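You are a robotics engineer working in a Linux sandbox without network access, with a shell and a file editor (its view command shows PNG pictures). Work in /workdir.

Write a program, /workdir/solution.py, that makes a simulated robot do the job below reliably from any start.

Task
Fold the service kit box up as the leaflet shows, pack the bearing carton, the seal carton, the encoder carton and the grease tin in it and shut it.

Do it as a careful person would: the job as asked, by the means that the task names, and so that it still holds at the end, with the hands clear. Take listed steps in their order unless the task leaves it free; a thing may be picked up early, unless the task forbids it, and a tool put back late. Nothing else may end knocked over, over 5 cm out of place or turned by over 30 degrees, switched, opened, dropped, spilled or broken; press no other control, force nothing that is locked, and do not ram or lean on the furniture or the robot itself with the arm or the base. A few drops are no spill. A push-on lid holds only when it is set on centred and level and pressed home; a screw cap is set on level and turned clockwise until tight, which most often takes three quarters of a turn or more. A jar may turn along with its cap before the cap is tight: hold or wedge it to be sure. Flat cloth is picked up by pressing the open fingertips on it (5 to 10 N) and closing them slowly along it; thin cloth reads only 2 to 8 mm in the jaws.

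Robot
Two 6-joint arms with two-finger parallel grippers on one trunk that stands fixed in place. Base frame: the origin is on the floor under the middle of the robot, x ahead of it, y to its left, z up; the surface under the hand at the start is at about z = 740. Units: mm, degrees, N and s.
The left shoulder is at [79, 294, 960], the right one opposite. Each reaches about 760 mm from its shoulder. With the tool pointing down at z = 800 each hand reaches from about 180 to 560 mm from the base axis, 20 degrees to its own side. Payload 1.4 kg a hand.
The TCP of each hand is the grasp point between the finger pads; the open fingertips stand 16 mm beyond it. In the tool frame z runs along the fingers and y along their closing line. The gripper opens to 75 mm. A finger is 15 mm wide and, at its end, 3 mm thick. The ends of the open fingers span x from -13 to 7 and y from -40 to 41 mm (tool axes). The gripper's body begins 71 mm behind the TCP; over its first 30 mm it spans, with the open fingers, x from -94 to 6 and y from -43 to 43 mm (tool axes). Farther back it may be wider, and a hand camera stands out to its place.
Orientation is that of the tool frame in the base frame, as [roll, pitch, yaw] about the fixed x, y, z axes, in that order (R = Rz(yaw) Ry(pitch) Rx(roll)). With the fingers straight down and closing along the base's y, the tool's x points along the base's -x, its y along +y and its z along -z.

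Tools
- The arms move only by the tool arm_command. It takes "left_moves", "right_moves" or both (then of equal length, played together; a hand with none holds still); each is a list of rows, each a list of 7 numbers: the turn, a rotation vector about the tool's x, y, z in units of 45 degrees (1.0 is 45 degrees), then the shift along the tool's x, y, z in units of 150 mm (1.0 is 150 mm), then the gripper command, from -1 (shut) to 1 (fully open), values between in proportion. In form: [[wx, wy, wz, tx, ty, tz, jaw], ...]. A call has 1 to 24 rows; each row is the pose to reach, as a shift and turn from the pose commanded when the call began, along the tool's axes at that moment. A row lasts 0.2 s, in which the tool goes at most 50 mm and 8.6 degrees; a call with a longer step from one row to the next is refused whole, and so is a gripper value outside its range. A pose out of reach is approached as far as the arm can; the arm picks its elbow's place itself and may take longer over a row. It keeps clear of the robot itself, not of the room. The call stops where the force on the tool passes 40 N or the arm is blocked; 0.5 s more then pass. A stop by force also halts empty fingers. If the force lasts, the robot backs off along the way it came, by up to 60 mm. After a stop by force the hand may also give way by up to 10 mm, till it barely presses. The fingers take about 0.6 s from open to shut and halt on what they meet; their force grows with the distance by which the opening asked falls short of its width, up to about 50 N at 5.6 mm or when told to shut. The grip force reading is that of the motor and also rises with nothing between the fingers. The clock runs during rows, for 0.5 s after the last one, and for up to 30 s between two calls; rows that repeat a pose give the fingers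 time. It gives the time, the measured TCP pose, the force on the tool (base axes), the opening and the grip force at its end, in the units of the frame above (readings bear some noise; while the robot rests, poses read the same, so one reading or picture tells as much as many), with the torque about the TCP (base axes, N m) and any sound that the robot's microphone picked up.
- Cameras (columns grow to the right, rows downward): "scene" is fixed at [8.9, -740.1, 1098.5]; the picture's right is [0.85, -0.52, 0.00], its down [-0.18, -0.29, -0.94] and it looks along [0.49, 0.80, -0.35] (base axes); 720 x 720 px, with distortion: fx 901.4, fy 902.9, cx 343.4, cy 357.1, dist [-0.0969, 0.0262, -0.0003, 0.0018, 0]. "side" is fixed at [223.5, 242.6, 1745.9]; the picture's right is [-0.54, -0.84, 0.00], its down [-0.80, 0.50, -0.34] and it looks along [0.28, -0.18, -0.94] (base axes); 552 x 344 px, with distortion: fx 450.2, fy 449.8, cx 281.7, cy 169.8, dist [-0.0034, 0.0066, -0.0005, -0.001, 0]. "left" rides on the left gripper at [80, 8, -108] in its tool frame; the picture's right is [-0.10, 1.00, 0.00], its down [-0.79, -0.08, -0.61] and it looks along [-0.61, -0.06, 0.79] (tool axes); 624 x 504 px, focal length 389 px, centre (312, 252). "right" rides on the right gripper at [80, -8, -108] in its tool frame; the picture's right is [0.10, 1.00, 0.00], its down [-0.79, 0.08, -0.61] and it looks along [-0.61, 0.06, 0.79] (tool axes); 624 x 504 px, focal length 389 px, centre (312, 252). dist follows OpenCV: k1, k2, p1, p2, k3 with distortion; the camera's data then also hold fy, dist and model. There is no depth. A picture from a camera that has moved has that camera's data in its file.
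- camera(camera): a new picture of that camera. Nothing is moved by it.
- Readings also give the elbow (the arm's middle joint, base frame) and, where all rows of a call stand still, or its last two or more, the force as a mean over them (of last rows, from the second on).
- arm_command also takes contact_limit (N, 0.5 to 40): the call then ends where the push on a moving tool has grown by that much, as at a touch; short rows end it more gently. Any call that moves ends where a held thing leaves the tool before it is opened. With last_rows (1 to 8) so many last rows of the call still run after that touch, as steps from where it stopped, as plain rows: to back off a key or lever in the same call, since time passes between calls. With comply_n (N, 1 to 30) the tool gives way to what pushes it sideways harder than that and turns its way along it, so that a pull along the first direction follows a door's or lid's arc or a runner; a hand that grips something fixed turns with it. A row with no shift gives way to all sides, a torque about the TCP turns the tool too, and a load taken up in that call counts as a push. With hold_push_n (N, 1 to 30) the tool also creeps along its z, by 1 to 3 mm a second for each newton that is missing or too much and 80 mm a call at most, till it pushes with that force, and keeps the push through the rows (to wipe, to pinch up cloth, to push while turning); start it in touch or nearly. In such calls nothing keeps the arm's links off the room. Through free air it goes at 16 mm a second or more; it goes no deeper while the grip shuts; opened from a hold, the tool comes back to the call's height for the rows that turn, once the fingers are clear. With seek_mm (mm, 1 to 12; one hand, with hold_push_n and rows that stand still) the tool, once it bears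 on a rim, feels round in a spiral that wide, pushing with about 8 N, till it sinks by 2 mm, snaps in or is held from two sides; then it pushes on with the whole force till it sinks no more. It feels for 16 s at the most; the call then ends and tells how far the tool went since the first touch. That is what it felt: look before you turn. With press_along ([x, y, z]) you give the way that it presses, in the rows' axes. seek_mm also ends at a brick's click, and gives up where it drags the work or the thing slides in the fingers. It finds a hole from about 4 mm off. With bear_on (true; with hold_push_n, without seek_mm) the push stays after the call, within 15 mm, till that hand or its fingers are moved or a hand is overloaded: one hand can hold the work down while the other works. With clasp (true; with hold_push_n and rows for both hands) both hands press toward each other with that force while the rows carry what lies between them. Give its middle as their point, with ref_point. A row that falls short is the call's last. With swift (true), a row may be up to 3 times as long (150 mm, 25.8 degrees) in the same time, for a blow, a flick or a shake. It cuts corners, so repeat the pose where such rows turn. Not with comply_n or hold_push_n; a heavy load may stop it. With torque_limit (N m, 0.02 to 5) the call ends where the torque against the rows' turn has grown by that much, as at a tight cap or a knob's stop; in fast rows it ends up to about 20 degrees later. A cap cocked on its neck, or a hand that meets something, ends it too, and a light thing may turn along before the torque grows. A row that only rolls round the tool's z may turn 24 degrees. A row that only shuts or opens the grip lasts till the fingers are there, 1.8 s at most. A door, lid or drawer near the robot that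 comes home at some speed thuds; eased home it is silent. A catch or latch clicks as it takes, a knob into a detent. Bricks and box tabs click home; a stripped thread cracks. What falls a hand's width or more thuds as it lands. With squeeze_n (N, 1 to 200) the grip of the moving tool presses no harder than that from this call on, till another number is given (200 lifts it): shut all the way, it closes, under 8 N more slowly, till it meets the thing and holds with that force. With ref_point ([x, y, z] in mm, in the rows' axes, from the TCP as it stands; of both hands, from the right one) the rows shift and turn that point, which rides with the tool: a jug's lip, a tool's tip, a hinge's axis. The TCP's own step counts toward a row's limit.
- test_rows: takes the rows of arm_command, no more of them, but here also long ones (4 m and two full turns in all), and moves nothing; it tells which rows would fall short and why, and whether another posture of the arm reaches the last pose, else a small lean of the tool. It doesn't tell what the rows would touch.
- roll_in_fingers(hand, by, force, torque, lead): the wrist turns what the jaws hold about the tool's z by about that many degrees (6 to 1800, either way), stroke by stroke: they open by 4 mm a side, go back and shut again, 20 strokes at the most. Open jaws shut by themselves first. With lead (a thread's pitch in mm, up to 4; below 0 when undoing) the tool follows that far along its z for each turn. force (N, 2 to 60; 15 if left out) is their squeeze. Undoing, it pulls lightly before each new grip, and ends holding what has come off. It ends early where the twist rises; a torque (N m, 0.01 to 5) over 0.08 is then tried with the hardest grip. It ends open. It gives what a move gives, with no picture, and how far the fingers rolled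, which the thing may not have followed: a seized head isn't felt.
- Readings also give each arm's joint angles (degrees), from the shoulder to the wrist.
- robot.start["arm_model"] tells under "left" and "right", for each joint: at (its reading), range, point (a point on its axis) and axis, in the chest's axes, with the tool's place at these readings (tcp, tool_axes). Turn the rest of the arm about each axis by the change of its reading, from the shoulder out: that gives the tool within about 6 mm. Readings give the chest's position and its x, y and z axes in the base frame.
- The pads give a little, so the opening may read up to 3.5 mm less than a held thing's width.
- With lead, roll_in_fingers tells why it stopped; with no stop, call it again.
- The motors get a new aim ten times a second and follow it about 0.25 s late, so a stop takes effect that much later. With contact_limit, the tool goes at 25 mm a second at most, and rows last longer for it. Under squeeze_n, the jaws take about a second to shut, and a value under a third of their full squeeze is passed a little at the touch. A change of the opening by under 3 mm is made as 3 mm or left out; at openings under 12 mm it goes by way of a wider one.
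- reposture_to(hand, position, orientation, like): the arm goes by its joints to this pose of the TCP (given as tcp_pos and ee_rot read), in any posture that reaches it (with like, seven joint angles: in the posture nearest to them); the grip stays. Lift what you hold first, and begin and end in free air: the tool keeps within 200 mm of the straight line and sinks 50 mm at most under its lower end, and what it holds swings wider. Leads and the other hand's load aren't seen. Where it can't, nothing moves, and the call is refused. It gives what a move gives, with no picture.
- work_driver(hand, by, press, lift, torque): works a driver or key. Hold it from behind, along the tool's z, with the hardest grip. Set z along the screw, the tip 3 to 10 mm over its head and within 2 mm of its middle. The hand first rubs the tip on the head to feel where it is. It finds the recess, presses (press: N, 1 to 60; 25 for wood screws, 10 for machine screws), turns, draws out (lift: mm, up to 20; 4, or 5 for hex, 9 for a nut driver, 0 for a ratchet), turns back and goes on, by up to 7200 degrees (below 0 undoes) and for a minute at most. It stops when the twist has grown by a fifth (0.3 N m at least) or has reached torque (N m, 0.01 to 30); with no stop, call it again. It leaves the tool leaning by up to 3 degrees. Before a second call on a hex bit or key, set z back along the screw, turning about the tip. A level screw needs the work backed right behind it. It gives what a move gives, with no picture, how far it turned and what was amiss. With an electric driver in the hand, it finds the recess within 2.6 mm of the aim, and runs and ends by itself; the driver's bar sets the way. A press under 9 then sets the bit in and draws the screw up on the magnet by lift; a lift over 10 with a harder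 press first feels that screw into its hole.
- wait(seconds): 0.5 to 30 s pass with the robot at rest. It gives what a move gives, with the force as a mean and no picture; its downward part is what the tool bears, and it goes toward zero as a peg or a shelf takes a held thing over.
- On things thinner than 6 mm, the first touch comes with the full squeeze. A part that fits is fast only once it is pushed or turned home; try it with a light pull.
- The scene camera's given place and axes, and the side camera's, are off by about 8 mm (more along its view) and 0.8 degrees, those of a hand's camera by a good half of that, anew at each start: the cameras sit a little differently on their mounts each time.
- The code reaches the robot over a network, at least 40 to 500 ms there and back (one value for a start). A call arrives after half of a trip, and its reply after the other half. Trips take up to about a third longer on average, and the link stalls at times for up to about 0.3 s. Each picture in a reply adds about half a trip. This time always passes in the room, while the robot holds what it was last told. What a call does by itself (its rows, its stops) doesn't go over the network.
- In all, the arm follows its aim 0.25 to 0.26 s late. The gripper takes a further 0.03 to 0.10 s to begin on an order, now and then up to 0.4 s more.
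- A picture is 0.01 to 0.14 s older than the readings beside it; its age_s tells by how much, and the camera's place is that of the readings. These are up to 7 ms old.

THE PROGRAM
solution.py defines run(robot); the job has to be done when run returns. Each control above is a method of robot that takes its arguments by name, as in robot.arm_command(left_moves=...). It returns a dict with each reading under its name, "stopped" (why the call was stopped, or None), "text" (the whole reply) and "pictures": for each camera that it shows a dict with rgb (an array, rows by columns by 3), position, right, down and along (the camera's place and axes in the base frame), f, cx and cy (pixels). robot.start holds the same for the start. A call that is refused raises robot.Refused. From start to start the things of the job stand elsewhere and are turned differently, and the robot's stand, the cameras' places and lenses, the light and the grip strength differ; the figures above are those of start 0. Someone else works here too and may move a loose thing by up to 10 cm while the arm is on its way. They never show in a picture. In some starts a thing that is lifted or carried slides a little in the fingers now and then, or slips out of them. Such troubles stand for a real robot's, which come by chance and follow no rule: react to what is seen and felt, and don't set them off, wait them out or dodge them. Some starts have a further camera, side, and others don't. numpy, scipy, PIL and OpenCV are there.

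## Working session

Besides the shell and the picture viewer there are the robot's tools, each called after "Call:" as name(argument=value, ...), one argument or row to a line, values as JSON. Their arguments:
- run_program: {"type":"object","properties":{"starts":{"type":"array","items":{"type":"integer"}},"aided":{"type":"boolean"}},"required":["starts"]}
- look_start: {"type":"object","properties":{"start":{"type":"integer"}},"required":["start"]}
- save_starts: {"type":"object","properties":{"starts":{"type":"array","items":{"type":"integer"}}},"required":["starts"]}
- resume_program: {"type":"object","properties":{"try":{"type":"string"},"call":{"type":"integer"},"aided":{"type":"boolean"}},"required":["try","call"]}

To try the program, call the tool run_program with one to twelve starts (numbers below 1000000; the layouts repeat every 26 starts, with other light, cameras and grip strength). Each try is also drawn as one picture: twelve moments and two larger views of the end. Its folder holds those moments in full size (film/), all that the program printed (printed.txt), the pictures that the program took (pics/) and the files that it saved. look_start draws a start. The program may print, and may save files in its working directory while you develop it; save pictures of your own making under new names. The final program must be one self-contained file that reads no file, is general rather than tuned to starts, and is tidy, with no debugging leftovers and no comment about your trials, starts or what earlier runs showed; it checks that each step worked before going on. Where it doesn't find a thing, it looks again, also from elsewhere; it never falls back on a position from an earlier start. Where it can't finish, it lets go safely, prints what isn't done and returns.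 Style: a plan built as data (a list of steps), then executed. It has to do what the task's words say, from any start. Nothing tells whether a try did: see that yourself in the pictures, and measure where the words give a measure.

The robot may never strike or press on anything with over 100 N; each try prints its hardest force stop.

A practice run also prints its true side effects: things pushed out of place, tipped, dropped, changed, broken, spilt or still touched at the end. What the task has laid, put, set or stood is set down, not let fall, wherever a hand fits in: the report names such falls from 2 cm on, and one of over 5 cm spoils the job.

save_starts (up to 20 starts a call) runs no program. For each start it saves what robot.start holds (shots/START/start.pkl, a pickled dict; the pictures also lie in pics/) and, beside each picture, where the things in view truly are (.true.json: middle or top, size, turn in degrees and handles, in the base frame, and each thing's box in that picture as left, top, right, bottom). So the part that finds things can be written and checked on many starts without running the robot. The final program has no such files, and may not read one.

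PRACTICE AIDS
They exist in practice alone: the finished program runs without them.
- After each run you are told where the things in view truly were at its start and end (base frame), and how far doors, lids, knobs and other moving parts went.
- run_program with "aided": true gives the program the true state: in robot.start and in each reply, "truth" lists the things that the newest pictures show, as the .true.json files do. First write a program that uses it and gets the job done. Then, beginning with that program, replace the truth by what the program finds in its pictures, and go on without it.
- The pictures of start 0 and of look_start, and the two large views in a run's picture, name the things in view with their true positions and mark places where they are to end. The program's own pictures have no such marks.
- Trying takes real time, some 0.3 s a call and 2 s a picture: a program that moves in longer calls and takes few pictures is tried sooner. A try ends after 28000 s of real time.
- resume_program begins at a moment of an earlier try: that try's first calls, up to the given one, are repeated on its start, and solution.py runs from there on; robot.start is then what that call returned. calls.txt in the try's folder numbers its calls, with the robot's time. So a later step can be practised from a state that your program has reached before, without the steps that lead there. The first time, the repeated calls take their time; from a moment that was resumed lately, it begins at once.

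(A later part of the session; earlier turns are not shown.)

```bash
cd /workdir/dev; cat p7b_fold.py p7c_hem.py
```

```text
# ------------------------------------------------- the sides, wings and flap

STARTED = 30.0


def flap_of(name):
    """How far a panel's edge is from its crease, and the places along the crease where it can be worked."""
    return {"side": (WALL, (-55, -28, 0, 28, 55)), "wing": (43.8, (205, 228, 250)),
            "flap": (44.4, (-30, 0, 30)), "inne": (50.7, (-14, 0, 14))}[name[:4]]


def over_foot(crease, foot, height, roll=0.0):
    return Goal(foot + height * crease.up, crease.axes(roll), OPEN, crease.inner_tip(OPEN))


@dataclass
class Pinch(Step):
    """The inner finger stands on the parent panel, `seat` inside the crease at the most. The outer one
    is squeezed to the panel's edge and takes it up as the hand rolls, by `roll` at the most."""
    roll: float = 40.0
    seat: float = OPEN
    comfort = 2.2

    def path(self, crease, inside, begin, weight=24.0):
        length, foot, path = flap_of(crease.name)[0], crease.point - inside * crease.out + CARD / 2 * crease.up, []
        below = min(length * sind(begin), 16)
        for angle in np.arange(begin, 100, 5):
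            span = crease.point + length * crease.ray(angle) - CARD / 2 * crease.ray(angle + 90) - foot
            width = math.sqrt(span @ span - below ** 2)
            roll = math.degrees(math.atan2(span @ crease.up, span @ crease.out) - math.atan2(below, width))
            lift = crease_moment(crease.name, angle - 0.7 * begin) / length * crease.ray(angle + 90)
            if roll < self.roll:
                path.append(Goal(foot, crease.axes(roll), 0, crease.inner_tip(width), -weight * crease.up, np.cross(span, lift) / 1000))
        return [replace(path[0], moment=np.cross(12 * crease.out, path[0].force) / 1000)] + path[1:]

    def workers(self, job, box):
        (length, places), ways = flap_of(self.name), []
        for hand, crease, cost in stances(box, self.name, places):
            inside = OPEN - length - 7
            path = [replace(g, jaw=length + 10) for g in self.path(crease, min(inside, self.seat), 10)]
            over = [over_foot(crease, crease.point - inside * crease.out, height, -2.3) for height in (70, CARD / 2)]
            ways.append(Way(hand, over + path[:2] + path[-1:], cost, crease))
        return ways

    def lift(self, job, hand, crease, begin):
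        """From where the outer finger has met the edge. The jaws draw the inner finger to its seat and no farther."""
        arm, reach = job.arms[hand], flap_of(self.name)[0] * cosd(begin)
        inside = arm.width - reach
        shift = (arm.at(crease.inner_tip(arm.width)) - crease.point + inside * crease.out) * LEVEL
        path = [goal.shifted(shift) for goal in self.path(crease, min(inside, self.seat), begin)]
        if inside > self.seat:
            path[:4] = [replace(goal, jaw=reach + self.seat - 3.5) for goal in path[:4]]
            job.move(hand, replace(path[0], force=path[0].force / 2 - 3 * crease.out), step=6, hold=4, squeeze_n=18)
            job.note("seat", hand, crease)
        job.move(hand, path[0], step=12)
        for part in (path[:1], path[1:4], path[4:7], path[7:]):
            if part and not job.body.move(hand, *part, turn=6, step=30, squeeze_n=18):
                break
            job.note("roll", hand, crease)

    def act(self, job, way):
        hand, arm, length = way.hand, job.arms[way.hand], flap_of(self.name)[0]
        job.approach(way)
        for _ in range(5):
            if self.done(job):
                break
            begin, crease = max(job.box.angles[self.name], 0), way.detail.on(job.box)
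            foot = self.path(crease, OPEN - length * cosd(begin) - 7, begin)[0].point
            shift = job.aim(hand, over_foot(crease, foot, 8 + length * sind(begin), -2.3)) * LEVEL
            stand = over_foot(crease, foot + shift, 0, -2.3)
            both = replace(stand, force=-13 * crease.up, moment=np.cross(25 * crease.out, -13 * crease.up) / 1000)
            job.land(hand, stand, both)
            job.move(hand, replace(both, jaw=0, offset=crease.inner_tip(OPEN - 10), force=both.force - 2 * crease.out), hold=2, squeeze_n=5)
            job.note("touch", hand, crease)
            if arm.width > length * cosd(begin) + min(self.seat - 2, 3):
                self.lift(job, hand, crease, begin)
            foot = arm.at(crease.inner_tip(arm.width))
            job.move(hand, replace(over_foot(crease, foot, 0, 15), force=-5 * crease.up), *(over_foot(crease, foot, h) for h in (8, 70)))
            job.look(hand, folds={self.name: (begin - 5, 80)})


@dataclass
class Fold(Step):
    """The inner finger stands on the parent panel. The jaws close on a panel that has been started, first on its
    edge and then on its outer face, so that their opening sets its angle. It goes no farther than `limit`."""
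    limit: float = 172.0
    comfort = 1.4

    @staticmethod
    def path(crease, inside, begin, end):
        length, foot, path = flap_of(crease.name)[0], crease.point - inside * crease.out + CARD / 2 * crease.up, []
        for angle in np.linspace(begin, end, 9):
            roll = np.interp(angle, (begin, max(begin + 35, 110), 150, 172), (0, 38, 38, 30))
            line, face = crease.ray(roll), crease.ray(angle - 90)
            width = ((crease.point - foot) @ face + CARD / 2) / (line @ face) + 1.5 * sind(roll)
            if angle - roll < 90:
                width = (crease.point + length * crease.ray(angle) + CARD / 2 * face - foot) @ line
            width, (weight, pull) = min(width, OPEN), (20, 3) if angle < 115 else (16, 5)
            if angle > 136 and "side" in crease.name:
                weight, pull = 27, 8
            path.append(Goal(foot, crease.axes(roll), width - 1.5, crease.inner_tip(width), -weight * crease.up - pull * crease.out))
        return path

    def reach_in(self, angle):
        """How far inside the crease the inner finger can stand while the outer one clears the panel's edge."""
        return min(OPEN - 8 - flap_of(self.name)[0] * cosd(angle), 48)

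    def workers(self, job, box):
        ways = []
        for hand, crease, cost in stances(box, self.name, flap_of(self.name)[1]):
            first, last = (self.path(crease, self.reach_in(begin), begin, min(self.limit, 150)) for begin in (35, 75))
            ways.append(Way(hand, [over_foot(crease, first[0].point, 70), first[0], first[5], first[-1], last[0], last[-1]], cost, crease))
        return ways

    def act(self, job, way):
        hand, arm, end = way.hand, job.arms[way.hand], min(overfold(self.angle), self.limit)
        job.approach(way)
        for _ in range(4):
            begin, crease = job.box.angles[self.name], way.detail.on(job.box)
            if begin > self.angle - 4:
                break
            inside = self.reach_in(begin)
            until = end if inside > 42 else min(end, 135)
            foot = self.path(crease, inside, begin, until)[0].point
            shift = job.aim(hand, over_foot(crease, foot, flap_of(self.name)[0] * sind(begin) + 8)) * LEVEL
            stand = over_foot(crease, foot + shift, 0)
            job.land(hand, stand, replace(stand, force=-10 * crease.up))
            landed = arm.at(stand.offset)
            path = self.path(crease, (crease.point - landed) @ crease.out, begin, until)
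            path = [g.shifted(crease.axis * ((landed - g.point) @ crease.axis)) for g in path]
            job.note("stand", hand, crease)
            back = []
            for part in (path[:1], path[1:3], path[3:5], path[5:7], path[7:8], path[8:], path[8:]):
                if not job.body.move(hand, *part, step=20, turn=4, squeeze_n=30):
                    break
                job.note("at w%.1f" % part[-1].jaw, hand, crease)
                back = [replace(part[0], force=0.75 * part[0].force)] + back[:2]
            foot = path[0].point
            job.move(hand, *back, replace(over_foot(crease, foot, 0), force=-4 * crease.up),
                     *(over_foot(crease, foot + 6 * crease.out, height) for height in (10, 75)))
            job.look(hand, folds={self.name: (begin - 5, 110)})
            if until == self.limit and self.done(job):
                break
            if until == end:
                end = min(end + 0.8 * (self.angle - job.box.angles[self.name]) / SPRING_BACK, self.limit)


# ----------------------------------------------------------------- the ears

class Twist(Step):
    """Pinch an ear and twist it in, while the other hand holds the box down."""

    def goal(self, box, grip, angle, jaw):
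        """The fingers come down along the crease and lie on both faces of the ear."""
        camera, lean = grip
        crease = Crease(box, self.name, 119 * np.sign(PANELS[self.name].outline[0, 0]))
        down, ray = -np.sign(crease.axis[2]) * crease.axis, crease.ray(angle)
        axes = np.column_stack([camera * ray, camera * np.cross(down, ray), down]) @ rot(EY, -lean)
        return Goal(crease.point + 40 * ray, axes, jaw)

    def creases(self):
        return {self.name: (-10, 115), PANELS[self.name].parent: (55, 95)}

    def tilted(self, box, tilt):
        side = PANELS[self.name].parent
        return box.folded({side: box.angles[side] + tilt})

    def workers(self, job, box):
        ways = []
        for ahead, tilt, camera, lean in product((0, 25), (0, 8, 16), (1, -1), (-30, -15, 0, 15, 30)):
            begin = box.angles[self.name] + ahead
            turns = (begin, 45 + ahead), (max(begin, 45), 3), (self.angle, 26), (110, 3), (overfold(self.angle), 3)
            goals = [self.goal(self.tilted(box, tilt), (camera, lean), *turn) for turn in turns]
            goals = [goals[0].shifted(65 * EZ), *goals, goals[2].shifted(65 * EZ)]
            ways += [Way(hand, goals, ahead / 60 + tilt / 30 + abs(lean) / 60, ((camera, lean), tilt, ahead)) for hand in HANDS]
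        return ways

    def helpers(self, job, box):
        return pin_ways(box, [(u, -np.sign(PANELS[self.name].pivot[1]) * v, 14) for u in (-45, 0, 45) for v in (30, 110, 160)])

    def mismatch(self, worker, helper):
        return np.linalg.norm(helper.goals[-1].point - worker.goals[3].point) / 300

    def act(self, job, worker, helper):
        hand, (grip, tilt, ahead), end = worker.hand, worker.detail, overfold(self.angle)
        down = pin(job, helper)
        job.approach(worker)
        for _ in range(3):
            box = job.box
            if box.angles[self.name] > self.angle - 8:
                break
            ahead *= box.angles[self.name] < 45
            begin = box.angles[self.name] + ahead
            at = lambda angle, jaw: self.goal(self.tilted(box, tilt), grip, angle, jaw)
            loose = lambda angle, jaw: replace(at(angle, jaw), point=self.goal(box, grip, angle, jaw).point)
            astride = loose(begin, 45 + ahead)
            shift = job.aim(hand, astride.shifted(34 * EZ))
            job.move(hand, astride.shifted(shift), step=15)
            job.move(hand, astride.shifted(shift, jaw=0), hold=3, squeeze_n=30)
            job.note("  pinched", job.arms[hand].width)
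            job.move(hand, *[at(angle, 0) for angle in np.linspace(begin, end, int(end - begin) // 8 + 1)], turn=8.4, hold=12)
            job.note("  twisted", job.arms[hand].width, job.arms[hand].load.round(), job.spy.angles())
            eased = self.angle + 18
            job.move(hand, *[at(angle, 0) for angle in np.linspace(end, eased, 7)], turn=8.4)
            job.move(hand, at(eased, 26), at(eased, 26), loose(self.angle, 26), loose(self.angle, 26).shifted(65 * EZ))
            job.look(hand, folds=self.creases())
            end += min(0.8 * (self.angle - job.box.angles[self.name]) / SPRING_BACK, 8)
        unpin(job, helper.hand, down)


# ----------------------------------------------------- the rolled front wall
# The ears stand higher than the wall while the sides still lean out. The inner wall is therefore
# creased beforehand: it then comes over them like a hook, and does not push them into the box.

FRONT_PANELS = ("front", "top", "inner", "side+", "side-", "front ear+", "front ear-")


class FrontStep(Step):
    """The helping hand holds the floor down behind the working one."""

    def helpers(self, job, box):
        spots = [(u, v, np.clip(800 / (HALF_V - v) + 4, 12, 25)) for u, v in product((-45, -15, 15, 45), (-5, 20, 45))]
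        return pin_ways(box, spots, 14 * box.axes[:, 1])

    def creases(self):
        return {"front": (0, 95), "top": (0, 90), "inner": (30, 105)}

    def mismatch(self, worker, helper):
        return (helper.detail[1] / 45) ** 2 + ((helper.detail[0] - worker.detail.stance[0]) / 50) ** 2


class Hoist(FrontStep):
    """Take the inner wall by its faces and draw the front wall up by it."""

    @staticmethod
    def path(box, crease):
        def goal(wall):
            point = box.folded({"front": wall}).on("inner", crease.stance[0], -ROLL_V - 30)
            return Goal(point, crease.axes(np.clip(wall + box.angles["top"] + box.angles["inner"] - 90, -58, 18)), 0)

        return [goal(wall) for wall in (*np.linspace(box.angles["front"], 62, 5), 45, 30)]

    def workers(self, job, box):
        ways = []
        for hand, crease, cost in stances(box, "front", (-15, 0, 15), (-20, -8, 8, 20, 32)):
            path = self.path(box, crease)
            goals = [drawn_back(path[0], 60), drawn_back(path[0], 0), path[2], path[4], drawn_back(path[-1], 45)]
            ways.append(Way(hand, goals, cost, crease))
        return ways

    def act(self, job, worker, helper):
        hand, down = worker.hand, pin(job, helper)
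        job.approach(worker)
        path = self.path(job.box, worker.detail.on(job.box))
        shift = job.aim(hand, drawn_back(path[0], 35))
        job.move(hand, drawn_back(path[0], 0).shifted(shift), step=20)
        job.move(hand, path[0].shifted(shift), hold=3, squeeze_n=40)
        for part in (path[1:3], path[3:5], path[4:5]):
            shift = shift + 0.8 * np.clip(braced(job, hand, part, shift, down), -20, 20)
            job.note("", hand, worker.detail)
        job.move(hand, *path[5:], *(drawn_back(path[-1], by) for by in (0, 0, 45)))
        job.look(hand, folds={"front": (0, 50), "inner": (20, 70)})
        unpin(job, helper.hand, down)


class Roll(FrontStep):
    """Stand the front wall up, roll its inner wall in over the ears, and press the tabs home."""
    LEAN = -25.0
    # The hand's roll, the outer fingertip's height, the opening, and how hard the hand pushes inward and down.
    CLOSING = ((-66, 36, 66, 8, 2), (-54, 31, 61, 6, 3), (-43, 30, 57, 3, 4), (-30, 29, 51, 1, 6), (-16, 28, 45, 1, 7),
               (-4, 27, 37, 3, 7), (0, 24, 28, 5, 6), (0, 22, 18, 6, 5))
    # The opening, the squeeze that brings the tabs over their slots, and the press on the wall's top.
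    LATCHING = ((0, 50, 0), (0, 13, 12), (0, 13, 22), (0, 13, 28), (0, 13, 33), (15, 13, 28), (15, 13, 33),
                (24, 13, 26), (0, 50, 14), (0, 13, 22), (0, 13, 33), (15, 13, 28), (15, 13, 33))

    @staticmethod
    def raising(box, crease):
        """The outer fingertip stands the front wall up, while the inner one passes over the inner wall."""
        path, rest = [], np.clip(box.angles["front"], 22, 60)
        for wall in [*np.linspace(rest, 80, 8), 85]:
            normal, push = crease.ray(wall + 90), min(0.16 * (wall - rest), 0.06 * wall + 1.7)
            force = push * (normal - np.interp(wall, (45, 65), (0, 0.45)) * crease.ray(wall))
            path.append(Goal(crease.point + 45 * crease.ray(wall) - 1.5 * normal, crease.axes(-61 - wall / 12), OPEN, crease.outer_tip(OPEN), force))
        return [path[0].shifted(40 * crease.out)] + path

    def closing(self, crease):
        """The outer fingertip backs the front wall. The hand rolls about it and the jaws close,
        so that the inner fingertip bears on the inner wall's face and takes it round and down over the ears."""
        path = []
        for roll, high, width, inward, press in self.CLOSING:
            outer, axes = crease.point + high * EZ + CARD * crease.out, crease.axes(roll)
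            span = axes @ (crease.inner_tip(width) - crease.outer_tip(width))
            path.append(Goal(outer, axes, width, crease.outer_tip(width), -inward * crease.out - press * EZ, np.cross(span, -press * EZ) / 1000))
        return path

    def latching(self, box, crease, jaw, press=0.0):
        """The hand leans over till its body bears on the wall's top."""
        axes, tips, heel = Crease(box, "front", *crease.stance[:2], self.LEAN).axes(0), vec(-5, 0, TIP), vec(-94, 0, -71)
        lever = axes @ (heel - tips)
        return Goal(crease.point + (WALL + 3 - lever[2]) * EZ - 3.5 * crease.out, axes, jaw, tips,
                    -press * EZ - 4 * crease.out, np.cross(lever, -press * EZ) / 1000)

    def touched(self):
        return FRONT_PANELS

    def outcome(self, box):
        return box.folded({**dict.fromkeys(FRONT_PANELS, 90), "top": 80, "inner": 100})

    def done(self, job):
        return job.box.angles["front"] > 84 and job.box.angles["top"] + job.box.angles["inner"] > 165

    def workers(self, job, box):
        ways = []
        for camera, lean, hand in product((1, -1), (-8, 0, 8, 20, 32), HANDS):
            crease = Crease(box, "front", -40 * camera, camera, lean)
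            up, close = self.raising(box, crease), self.closing(crease)
            goals = [up[0].shifted(20 * EZ + 15 * crease.out), up[1], up[-1], close[0], close[4], close[-1],
                     self.latching(box, crease, 10, 30), wall_grip(crease, self.outcome(box), 40).shifted(60 * EZ)]
            ways.append(Way(hand, goals, abs(lean) / 60, crease))
        return ways

    def act(self, job, worker, helper):
        hand, arm, down = worker.hand, job.arms[worker.hand], pin(job, helper)
        job.approach(worker)
        box, crease = job.box, worker.detail.on(job.box)

        def check():
            tip = arm.at(crease.outer_tip(arm.width)) - crease.point
            if tip[2] > WALL - 2 or tip @ crease.out < -8:
                raise Trouble("the fingertip has slipped over the wall's top")

        start, *path = self.raising(box, crease)
        shift, turn = job.aim(hand, start), 0.0
        for goal in path:
            shift = shift + 0.6 * braced(job, hand, [goal], shift, down, step=12)
            job.note("", hand, crease)
        job.ck()
        job.body.sounds.clear()
        for goal in self.closing(crease):
            for _ in range(3):
                check()
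                told = goal.shifted(shift, axes=rot(crease.axis, turn) @ goal.axes)
                job.follow({hand: [told], helper.hand: [bracing(down, goal.force)]}, step=15, squeeze_n=35)
                miss, lag = job.miss(hand, goal), turn_of(goal.axes @ arm.pose()[1].T) @ crease.axis
                shift, turn = np.clip(shift + 0.5 * miss, -30, 30), np.clip(turn + 0.6 * lag, -14, 14)
                job.note("w%.0f" % goal.jaw, hand, crease)
                if np.radians(lag) * goal.jaw - miss[2] < 5:
                    break
        check()
        job.ck()
        leant = self.latching(box, crease, 18).shifted(5 * EZ)
        job.follow({hand: [goal.slack().shifted(shift * LEVEL / 2), leant], helper.hand: [down]}, step=15)
        shift = np.clip(job.miss(hand, leant), -8, 8) * LEVEL
        job.note("leant", hand, crease)
        for jaw, squeeze, press in self.LATCHING:
            if "click" not in job.body.sounds:
                job.body.move(hand, self.latching(box, crease, jaw, press).shifted(shift), step=15, hold=4 if squeeze > 20 else 1, squeeze_n=squeeze)
                job.note("w%d s%d p%d" % (jaw, squeeze, press), hand, crease)
        latched = "click" in job.body.sounds
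        for name in FRONT_PANELS * latched:
            job.belief.assume([FOLD[name]], self.outcome(box).angles[name], 3.0)
        free = self.latching(box, crease, 40).slack().shifted(shift)
        job.move(hand, replace(free, jaw=arm.jaw), free, free, worker.goals[-1])
        unpin(job, helper.hand, down)
        if latched:
            job.look(hand, "scene")
        else:
            job.review(self.creases())
```

```bash
cd /workdir/dev; cat p7d_lid.py p7e_pack.py p7f_main.py x3.py dbg.py
```

```text
# ------------------------------------------------------------------ the lid

class LidStep(Step):
    """The helping hand holds the box by a wall, at its front."""

    def touched(self):
        return family("back")

    def creases(self):
        return {"back": (0, 45), "lid": (0, 25)}

    def helpers(self, job, box):
        return hold_ways(box, {"front": (-40, 0, 40), "side+": (-48,), "side-": (-48,)})

    def rank_helpers(self, job, ways, box):
        return job.plan(ways, box, FRONT_PANELS)

    def act(self, job, worker, helper):
        grip = hold(job, helper)
        job.move(helper.hand, replace(grip, force=-12 * EZ))
        job.approach(worker)
        self.work(job, worker)
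        release(job, helper.hand, grip)
        job.look(worker.hand, helper.hand, folds=self.creases())


class Peel(LidStep):
    """Take the lid off the table by its flap."""

    def done(self, job):
        return lid_slope(job.box) > self.least

    @staticmethod
    def path(box, crease, end):
        shapes = [box.folded({"back": back, "lid": min(back / 2, 10), "flap": box.angles["flap"] - min(back / 4, 5)})
                  for back in np.linspace(box.angles["back"], end, 8)]
        return [wall_grip(crease, shape, 0) for shape in shapes]

    def workers(self, job, box):
        ways = []
        for (hand, crease, cost), end in product(stances(box, "flap", (-25, 0, 25)), (55, 48, 42)):
            path = self.path(box, crease, end)
            goals = [drawn_back(path[0], 55), drawn_back(path[0], 0), path[-1], drawn_back(path[2], 55)]
            ways.append(Way(hand, goals, cost + (55 - end) / 8, (crease, end)))
        return ways

    def work(self, job, way):
        hand, path = way.hand, self.path(job.box, *way.detail)
        shift = job.aim(hand, drawn_back(path[0], 35))
        job.move(hand, path[0].shifted(shift, jaw=36), step=20)
        job.move(hand, path[0].shifted(shift), hold=3, squeeze_n=20)
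        job.move(hand, *path)
        job.aim(hand, path[-1], 3)
        job.move(hand, *path[:1:-1], *(drawn_back(path[2], by) for by in (0, 0, 55)))


# The lid's way: the back wall's angle and the lid's, how far along the lid the leading fingertip is,
# the hand's roll, its opening and its push. At the end the other finger stands behind the back wall.
LID_WAY = np.array([(8, 0, 125, -70, 0, 0), (20, 2, 124, -70, 0, 0.5), (32, 6, 120, -70, 0, 1), (50, 9, 100, -66, 0, 1.5),
                    (75, 10, 78, -58, 0, 2), (91, 14, 62, -48, 0, 2.5), (90, 30, 60, -42, OPEN, 2.5), (90, 45, 60, -38, OPEN, 3),
                    (90, 68, 60, -38, OPEN, 3.5), (90, 90, 60, -34, OPEN, 6)])
FLEX = 0.4  # mm that a fingertip yields to each newton without the readings showing it


def lid_slope(box):
    return box.angles["back"] + box.angles["lid"]


def lid_goal(box, crease, slope):
    """The leading fingertip on the lid's outer face, when the lid has turned this far in all."""
    back, lid, along, roll, jaw, push = (np.interp(slope, LID_WAY[:, :2].sum(1), column) for column in LID_WAY.T)
    crease, shape = crease.on(box), box.folded({"back": back, "lid": lid})
    off = np.interp(slope, (8, 22, 38, 140, 150), (17, 11, 4, 3.5, 1.5))
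    point = shape.on("lid", crease.stance[0], LID_V + along, FLEX * push - off)
    return Goal(point, crease.axes(roll), jaw, vec(0, crease.camera * jaw / 2, TIP), push * crease.ray(slope + 90))


def push_ways(box, end):
    ways = []
    for hand, crease, _ in stances(box, "back", (-30, 0, 30), (-40, -25, -10, 10, 25, 40)):
        goals = [lid_goal(box, crease, slope) for slope in np.linspace(lid_slope(box), end, 5)]
        behind = goals[0].slack().shifted(85 * crease.out)
        ways.append(Way(hand, [behind] + goals, (abs(crease.lean) + abs(crease.stance[0])) / 60, crease))
    return ways


def push_lid(job, way, begin, end, shifts):
    for slope in [s for s in (30, 50, 70, 88, 104, 120, 135, 144, 150, 155) if begin + 3 < s <= end]:
        job.track({way.hand: lid_goal(job.box, way.detail, slope)}, shifts, step=20)
        job.note("  slope %.0f" % slope, shifts[way.hand].round(), job.arms[way.hand].load.round(), job.spy.angles())


def get_under_lid(job, way):
    first = lid_goal(job.box, way.detail, lid_slope(job.box))
    job.move(way.hand, first.shifted(job.aim(way.hand, first.slack().shifted(85 * way.detail.out), 2) - 3 * EZ))


class Raise(LidStep):
    """Push the lid up till the back wall stands, which sets its crease."""

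    def workers(self, job, box):
        return push_ways(box, 104)

    def rank_helpers(self, job, ways, box):
        return job.plan(ways, box.folded({"back": 90, "lid": 18}), FRONT_PANELS)

    def work(self, job, way):
        get_under_lid(job, way)
        push_lid(job, way, lid_slope(job.box), 104, {way.hand: np.zeros(3)})
        back = [lid_goal(job.box, way.detail, slope).slack() for slope in (85, 70, 55, 40)]
        job.move(way.hand, *back, back[-1].shifted(70 * way.detail.out))


class Shut(Step):
    """One hand pushes the lid over. The other one first keeps the box from sliding, then steers the flap in."""
    LEAN, TUCK = 54.0, 155.0

    def done(self, job):
        return lid_slope(job.box) > 172 and job.box.angles["flap"] > 72

    def touched(self):
        return family("back")

    def creases(self):
        return {"back": (20, 95), "lid": (0, 95)}

    def from_front(self, box, v, height, push=0.0):
        """The open hand leans so far that its fingers' sloping edges stand upright."""
        return Goal(box.at(0, v, height), tool_axes(box.yaw - 90, self.LEAN), OPEN, vec(-1, 0, TIP), push * box.axes[:, 1])

    def on_flap(self, box, slope, flap, push):
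        """The fingertips on the flap's outer face, near its edge."""
        shape = box.folded({"back": 90, "lid": slope - 90, "flap": flap})
        _, v, height = (shape.on("flap", 0, FLAP_V + 35, -CARD / 2) - box.at(0, 0)) @ box.axes
        return self.from_front(box, v, max(height, 60), push)

    def workers(self, job, box):
        return push_ways(box, self.TUCK)

    def helpers(self, job, box):
        goals = [self.from_front(box, v, height) for v, height in ((-118, 36), (-83, 36), (-64, 68))]
        return [Way(hand, goals) for hand in HANDS]

    def rank_helpers(self, job, ways, box):
        return job.plan(ways, box, family("back"))

    def act(self, job, worker, helper):
        front, rear, shifts = helper.hand, worker.hand, {worker.hand: np.zeros(3)}
        job.approach(helper)
        ahead, stop = -job.box.axes[:, 1], self.from_front(job.box, -HALF_V - CARD / 2, 36)
        job.move(front, stop.shifted(job.aim(front, stop.shifted(10 * ahead)) - ahead), step=8)
        job.approach(worker)
        get_under_lid(job, worker)
        push_lid(job, worker, lid_slope(job.box), 135, shifts)
        job.ck()
        job.look(front, folds={"back": (85, 95), "lid": (25, 65)})
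        box = job.box
        beside = self.on_flap(box, self.TUCK, box.angles["flap"], 0).shifted(20 * ahead)
        job.move(front, job.arms[front].goal.shifted(30 * ahead), beside.shifted(15 * ahead))
        push_lid(job, worker, 135, self.TUCK, shifts)
        shifts[front] = job.aim(front, beside)
        for slope, flap, push in ((155, 76, 1), (155, 90, 2), (156, 104, 3), (160, 103, 3), (164, 101, 3), (168, 98, 3), (171, 96, 2)):
            on_lid, on_flap = lid_goal(box, worker.detail, slope), self.on_flap(box, slope, flap, push)
            job.track({front: on_flap, rear: replace(on_lid, force=on_lid.force + 0.5 * push * ahead)}, shifts, 0.5, step=10)
            job.note("  tuck", slope, flap, [shifts[h].round() for h in (front, rear)], job.spy.angles())
        free = on_flap.slack().shifted(shifts[front])
        job.follow({front: [free, free.shifted(40 * ahead + 10 * EZ)], rear: [on_lid.shifted(shifts[rear])]}, step=12)
        home = lid_goal(box, worker.detail, 180).shifted(shifts[rear])
        job.move(rear, home, step=12, hold=3)
        job.move(rear, home.slack(), home.slack().shifted(70 * EZ - 30 * ahead))
        for name in ("wing+", "wing-", "flap"):
            job.belief.assume([FOLD[name]], 89, 1.0)
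        job.look(front, rear, folds={"back": (80, 95), "lid": (55, 95)})


# ------------------------------------------------------------------ packing

CELLS = {"encoder carton": (-39, 33), "grease tin": (40, 36), "seal carton": (40, -29), "bearing carton": (-40, -33)}
CARRY_LEANS = (-20, 0, 15, 30, 40, 48)
PAD = vec(-1, 0, 9)


class Pack(Step):
    """Put a thing down in its corner of the box."""

    def done(self, job):
        """It lies in the box, clear of where the wings and the flap will come."""
        if self.name not in job.things:
            return False
        thing = job.things[self.name]
        points = corners((-1, 1), (-1, 1), [0]) * thing.half * (0.8 if "tin" in self.name else 1) @ thing.axes.T + thing.centre
        return bool((np.abs((points - job.box.at(0, 4)) @ job.box.axes)[:, :2] < (83, 72)).all())

    def creases(self):
        return {}

    def prepare(self, job):
        job.find(self.name)

    def outcome(self, box):
        return box

    @staticmethod
    def astride(foot, facing, lean, jaw):
        """The middle of the pads over a place, and the fingertips just clear of it."""
        axes = tool_axes(facing, lean)
        return Goal(foot + (3.5 + (axes @ (PAD - tip_point(lean)))[2]) * EZ, axes, jaw, PAD)

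    def grasp(self, thing, turn, lean):
        return self.astride(thing.centre - thing.half[2] * EZ, heading(thing.axes[:, 0]) + turn, lean, OPEN)

    def pickers(self, job):
        thing, ways, round_ = job.things[self.name], [], "tin" in self.name
        for turn, lean, hand in product(range(0, 360, 15), CARRY_LEANS, HANDS):
            width, askew = 2 * thing.half[int((turn + 45) % 180 < 90)], 0 if round_ else abs(wrap(4 * turn)) / 4
            if width < 55 and askew < 20:
                down = self.grasp(thing, turn, lean)
                ways.append(Way(hand, [down.shifted(85 * EZ), down], abs(lean - 5) / 60 + askew / 10, (turn, lean, width)))
        return ways

    def workers(self, job, box):
        ways = []
        for facing, lean, hand in product(range(0, 360, 90), CARRY_LEANS, HANDS):
            down = self.astride(box.at(*CELLS[self.name]), box.yaw + facing, lean, 60)
            ways.append(Way(hand, [down.shifted(85 * EZ), down], 0.5 * ("encoder" in self.name and facing % 180 > 0), (facing, lean)))
        return ways

    def choose(self, job, box):
        picks, places = job.plan(self.pickers(job), job.box, [self.name]), job.plan(self.workers(job, box), box, CELLS)
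        pairs = [(a, b) for a, b in product(picks, places) if a.hand == b.hand and a.detail[1] == b.detail[1]]
        if not pairs:
            raise Trouble("it cannot be both taken and set down")
        pick, place = min(pairs, key=lambda pair: pair[0].cost + pair[1].cost)
        return replace(pick, cost=0.0), place

    def act(self, job, pick, place):
        hand, arm, (turn, lean, width), cell = pick.hand, job.arms[pick.hand], pick.detail, CELLS[self.name]
        before = job.things[self.name]
        job.travel(hand, pick.goals[0])
        if not job.spot(self.name, job.look(hand), before.centre, 60):
            raise Trouble("it is not where it was")
        thing = job.things[self.name]
        turned = wrap(2 * (heading(thing.axes[:, 0]) - heading(before.axes[:, 0]))) / 2
        if thing.half[0] - thing.half[1] < 3:
            turned, width = wrap(4 * turned) / 4, 2 * thing.half[0]
        if np.linalg.norm(thing.centre - before.centre) > 25 or abs(turned) > 20:
            raise Trouble("it has moved")
        down = self.grasp(replace(thing, axes=before.axes), turn + turned, lean)
        down = down.shifted(job.aim(hand, down.shifted(24 * EZ)))
        job.move(hand, down, step=15)
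        job.move(hand, replace(down, jaw=0), hold=3, squeeze_n=20)
        job.note("  gripped", arm.width, width, arm.at(down.offset).round(), arm.load.round(1))
        if abs(arm.width - width) > 9:
            raise Trouble("the fingers did not close on it")
        job.held[hand] = self.name
        job.move(hand, down.shifted(85 * EZ, jaw=0), carrying=True)
        job.travel(hand, replace(place.goals[0], jaw=0))
        job.look(hand)
        down = self.astride(job.box.at(*cell), job.box.yaw + place.detail[0], lean, 0)
        down = down.shifted(job.aim(hand, down.shifted(60 * EZ)))
        job.move(hand, down.shifted(10 * EZ), replace(down, force=-5 * EZ), step=15, carrying=True)
        job.note("  set", arm.width, (arm.at(down.offset) - job.box.at(*cell, 4)).round(), arm.load.round(1))
        job.held[hand] = None
        job.move(hand, replace(down, jaw=width + 12), hold=2)
        job.move(hand, down.shifted(85 * EZ, jaw=width + 12))
        if not job.spot(self.name, job.look(hand), down.point, 90):
            raise Trouble("it is not seen in the box")
        job.note("  at", ((job.things[self.name].centre - job.box.at(0, 0)) @ job.box.axes).round())


# ----------------------------------------------------------------- the plan

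ATTEMPTS = 5


def make_plan(job):
    """The steps in the leaflet's order, but that the lid's wings and flap are creased while it lies flat.
    If no side is in easy reach, one of these comes first: the blank is then slid by it."""
    near, far = "-+" if cosd(job.box.yaw) > 0 else "+-"
    sides = [[Pinch("side" + mark, 35, STARTED), Fold("side" + mark, 92, 86, limit=165)] for mark in (near, far)]
    rims = [[Pinch(name, 35, STARTED), Fold(name, angle, least)]
            for name, angle, least in (("wing" + far, 92, 85), ("wing" + near, 92, 85), ("flap", 66, 56))]
    ease = {steps[0].name: sum(effort(job, step, job.box)[0] for step in steps) for steps in sides + rims}
    easiest = lambda steps: ease[steps[0].name]
    sides.sort(key=easiest)
    plan = list(min(rims, key=easiest)) if easiest(sides[0]) > 2 * GOOD_ENOUGH else []
    plan += sides[0] + sides[1] + [Pinch("inner", 50, 42, roll=52, seat=1)]
    plan += [Twist(f"{end} ear{mark}", 91, 80) for end in ("front", "back") for mark in (near, far)]
    plan += [Hoist("front", 28, 18), Roll("inner", 100, 90)]
    plan += sum(rims, []) + [Peel("back", 15, 11), Raise("back", 35, 27)]
    return plan + [Pack(name) for name in CELLS] + [Shut("lid", 90)]


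def carry_out(job, plan):
    """Do the steps in their order. Returns those that are left undone."""
    for k, step in enumerate(plan):
        troubled = False
        for attempt in range(ATTEMPTS + 1):
            try:
                if troubled:
                    job.review(step.creases())
                troubled = False
                if step.done(job) or attempt == ATTEMPTS:
                    break
                step.prepare(job)
                step.act(job, *arrange(job, plan[k:]))
            except Trouble as trouble:
                print(f"{step}: {trouble}")
                job.note("TROUBLE", step, trouble)
                job.let_go()
                troubled = True
        if troubled or not step.done(job):
            return plan[k:]
        job.ck()
    return []


TRUE={'side-':'left side','side+':'right side','front ear-':'left front ear','front ear+':'right front ear','back ear-':'left back ear','back ear+':'right back ear','front':'front wall','top':'wall top','inner':'inner wall','back':'back wall','lid':'lid','wing-':'left lid wing','wing+':'right lid wing','flap':'lid flap'}
SHORT={n:''.join(w[0] for w in n.split())+(n[-1] if n[-1] in '+-' else n[1]) for n in TRUE}
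import time,copy
HELP=True
def defl(a): return '%.0fmm %.0f°'%(np.linalg.norm(a.commanded[0]-a.read_tcp),np.linalg.norm(turn_of(a.commanded[1].T@a.read_axes)))
def plain(v):
    if isinstance(v,(Goal,Block)): return ('$',type(v).__name__,dict(v.__dict__))
    return {k:plain(x) for k,x in v.items()} if isinstance(v,dict) else copy.deepcopy(v)
def unplain(v):
    if isinstance(v,tuple) and len(v)==3 and isinstance(v[0],str) and v[0]=='$': return globals()[v[1]](**v[2])
    return {k:unplain(x) for k,x in v.items()} if isinstance(v,dict) else copy.deepcopy(v)
def state(j): return plain({'arms':{h:a.__dict__ for h,a in j.arms.items()},'belief':{k:v for k,v in j.belief.__dict__.items() if k!='body'},'job':{k:v for k,v in j.__dict__.items() if k not in('body','arms','belief','spy','t0','plan_')}})
def set_state(j,d):
    d=unplain(d); j.__dict__.update(d['job']); j.belief.__dict__.update(d['belief'])
    for h,a in j.arms.items(): a.__dict__.update(d['arms'][h])
class Aided(Job):
    def __init__(s,spy):
        if not {'left','right'}<=set(spy.start.get('pictures') or {}): spy.start=pickle.load(open('/workdir/shots/17/start.pkl','rb'))
        super().__init__(spy); s.spy=spy; s.t0=time.time()
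    def compare(s):
        T=s.spy.T; b=s.box
        if '' not in T: return 'box %.0f,%.0f,%.1f '%(*b.centre,b.yaw)+' '.join('%s=%.0f'%(SHORT[n],b.angles[n]) for n in TRUE if b.angles[n]>1.5)
        t=T['']; out='box %.0f,%.0f,%.0f d(%.0f,%.0f,%.1f) '%(*b.centre,b.yaw,*(b.centre-t['centre'][:2]),wrap(2*(b.yaw-t['yaw']))/2)
        for n in TRUE:
            v=T.get(TRUE[n],{'now':0})['now']
            if max(v,b.angles[n])>1.5: out+='%s=%.0f%s '%(SHORT[n],v,'(%+.0f)'%(b.angles[n]-v) if abs(b.angles[n]-v)>2.5 else '')
        return out
    def survey(s):
        views=super().survey(); T=s.spy.T
        s.spy.say('survey',s.compare(),'edge',s.edge,[agreement(v,s.box) for v in views],[(n[0],None if b is None else (b.centre-T[n]['centre'] if n in T else b.centre)[:2].round().tolist()) for n,b in s.things.items()],{h:a.error.round(1).tolist() for h,a in s.arms.items()},'t=%.0f/%.0f'%(s.body.reply['time'],time.time()-s.t0)); s.ck()
    def look(s,*cams,**kw):
        d,n,t=state(s),s.spy.n,time.process_time(); tips={h:(a.at()-s.box.at(0,0))@s.box.axes for h,a in s.arms.items()}; views=None
        try:
            views=super().look(*cams,**kw); return views
        finally:
            pickle.dump((d,cams,kw,dict(s.spy.T),s.spy.n),open(f'look_{n}.pkl','wb'))
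            jump=[((s.arms[h].at()-s.box.at(0,0))@s.box.axes-tips[h]).round().astype(int).tolist() for h in cams if h in HANDS]
            s.spy.say('look',''.join(c[0] for c in cams),','.join(SHORT[n] for n in kw.get('folds') or {}),jump,'LOST' if views is None else [agreement(v,s.box) for v in views],s.compare(),'t=%.0f/%.0f/%.1f'%(s.body.reply['time'],time.time()-s.t0,time.process_time()-t))
            if HELP and '' in s.spy.T:
                for n in TRUE:
                    v=s.spy.T.get(TRUE[n],{'now':0})['now']
                    if abs(v-s.box.angles[n])>6: s.belief.assume([FOLD[n]],v,1.0); s.spy.say('HELPED',n)
    def note(s,tag,*a):
        if len(a)==2 and isinstance(a[1],Crease):
            h,c=a; m=s.arms[h]; o=s.arms[other(h)]; R=m.pose()[1]; f=lambda off:'(%.0f,%.0f)'%((m.at(off)-c.point)@c.out,(m.at(off)-c.point)@c.up)
            s.spy.say('  ',tag,'out',f(c.outer_tip(m.width)),'in',f(c.inner_tip(m.width)),'ph%.0f'%math.degrees(math.atan2(R[:,2]@c.out,-R[:,2]@c.up)),'w%.0f S%.0f'%(m.width,m.grip),m.load.round().astype(int).tolist(),defl(m),'|',o.load.round().astype(int).tolist(),s.spy.angles())
        else: s.spy.say(tag,*a)
    def ck(s): pickle.dump((state(s),s.spy.T),open(f'ck_{s.spy.n}.pkl','wb')); s.spy.say('CHECKPOINT',s.spy.n)
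    def back(s,run,n):
        d,s.spy.T=pickle.load(open(f'/workdir/runs/{run}/ck_{n}.pkl','rb')); set_state(s,d); s.spy.n=n
def from_step(job,name,count=99,attempts=1):
    global ATTEMPTS, effort
    ATTEMPTS=attempts; keep=effort; effort=lambda *a:(0,None); plan=make_plan(job); effort=keep
    job.spy.say('LEFT',[str(s) for s in carry_out(job,plan[[str(s) for s in plan].index(name):][:count])])


# ---- development aids
import pickle, os, glob
class Spy:
    """Wraps the robot: counts calls, keeps the truth, logs."""
    def __init__(s, robot):
        s.r=robot; s.start=robot.start; s.Refused=robot.Refused; s.n=0; s.T={}; s.log=[]; s.take(robot.start); s.f=open('trace.txt','w')
    def take(s, r):
        new={t['name'].replace('service kit box','').strip():t for t in r.get('truth') or []}
        s.T.update(new)
        if '' in s.T:
            b=s.T['']; R=rot(EZ,b['yaw']); loc=lambda p:(np.array(p)-b['centre'])@R
            for child,parent,k,sg,h in (('lid','back wall',1,1,81.6),('wall top','front wall',1,-1,81.6)):
                if child in new and parent not in new:
                    p=loc(new[child]['pivot']); s.T[parent]={'now':math.degrees(math.atan2(p[2],sg*p[k]-h))}
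    def __getattr__(s, name):
        def call(**kw):
            r=getattr(s.r,name)(**kw); s.n+=1; s.take(r)
            s.log.append((s.n,name,{k:v for k,v in r.items() if k!='pictures'},{c:{k:v for k,v in p.items() if k!='rgb'} for c,p in (r.get('pictures') or {}).items()}))
            for x in r['text'].split('\n'):
                if 'reach' in x or 'heard' in x or 'leant' in x or x.startswith('stopped'): s.say('   !',x[:150])
            return r
        return call
    def say(s,*a):
        print(s.n,*a,file=s.f); s.f.flush()
    def ang(s,*names): return '/'.join('%.0f'%s.T[x]['now'] if x in s.T else '?' for x in names)
    def box(s):
        t=s.T['']; return vec(t['centre'][0],t['centre'][1],743),t['yaw']
    def angles(s):
        if '' not in s.T: return ''
        t=s.T['']; return ' '.join(f"{''.join(w[0] for w in k.split())}={v['now']:.0f}" for k,v in s.T.items() if 'now' in v and abs(v['now'])>1.5)+" @%.0f,%.0f,%.0f"%(*t['centre'][:2],t['yaw'])
    def dump(s): pickle.dump(s.log,open('log.pkl','wb'))
```

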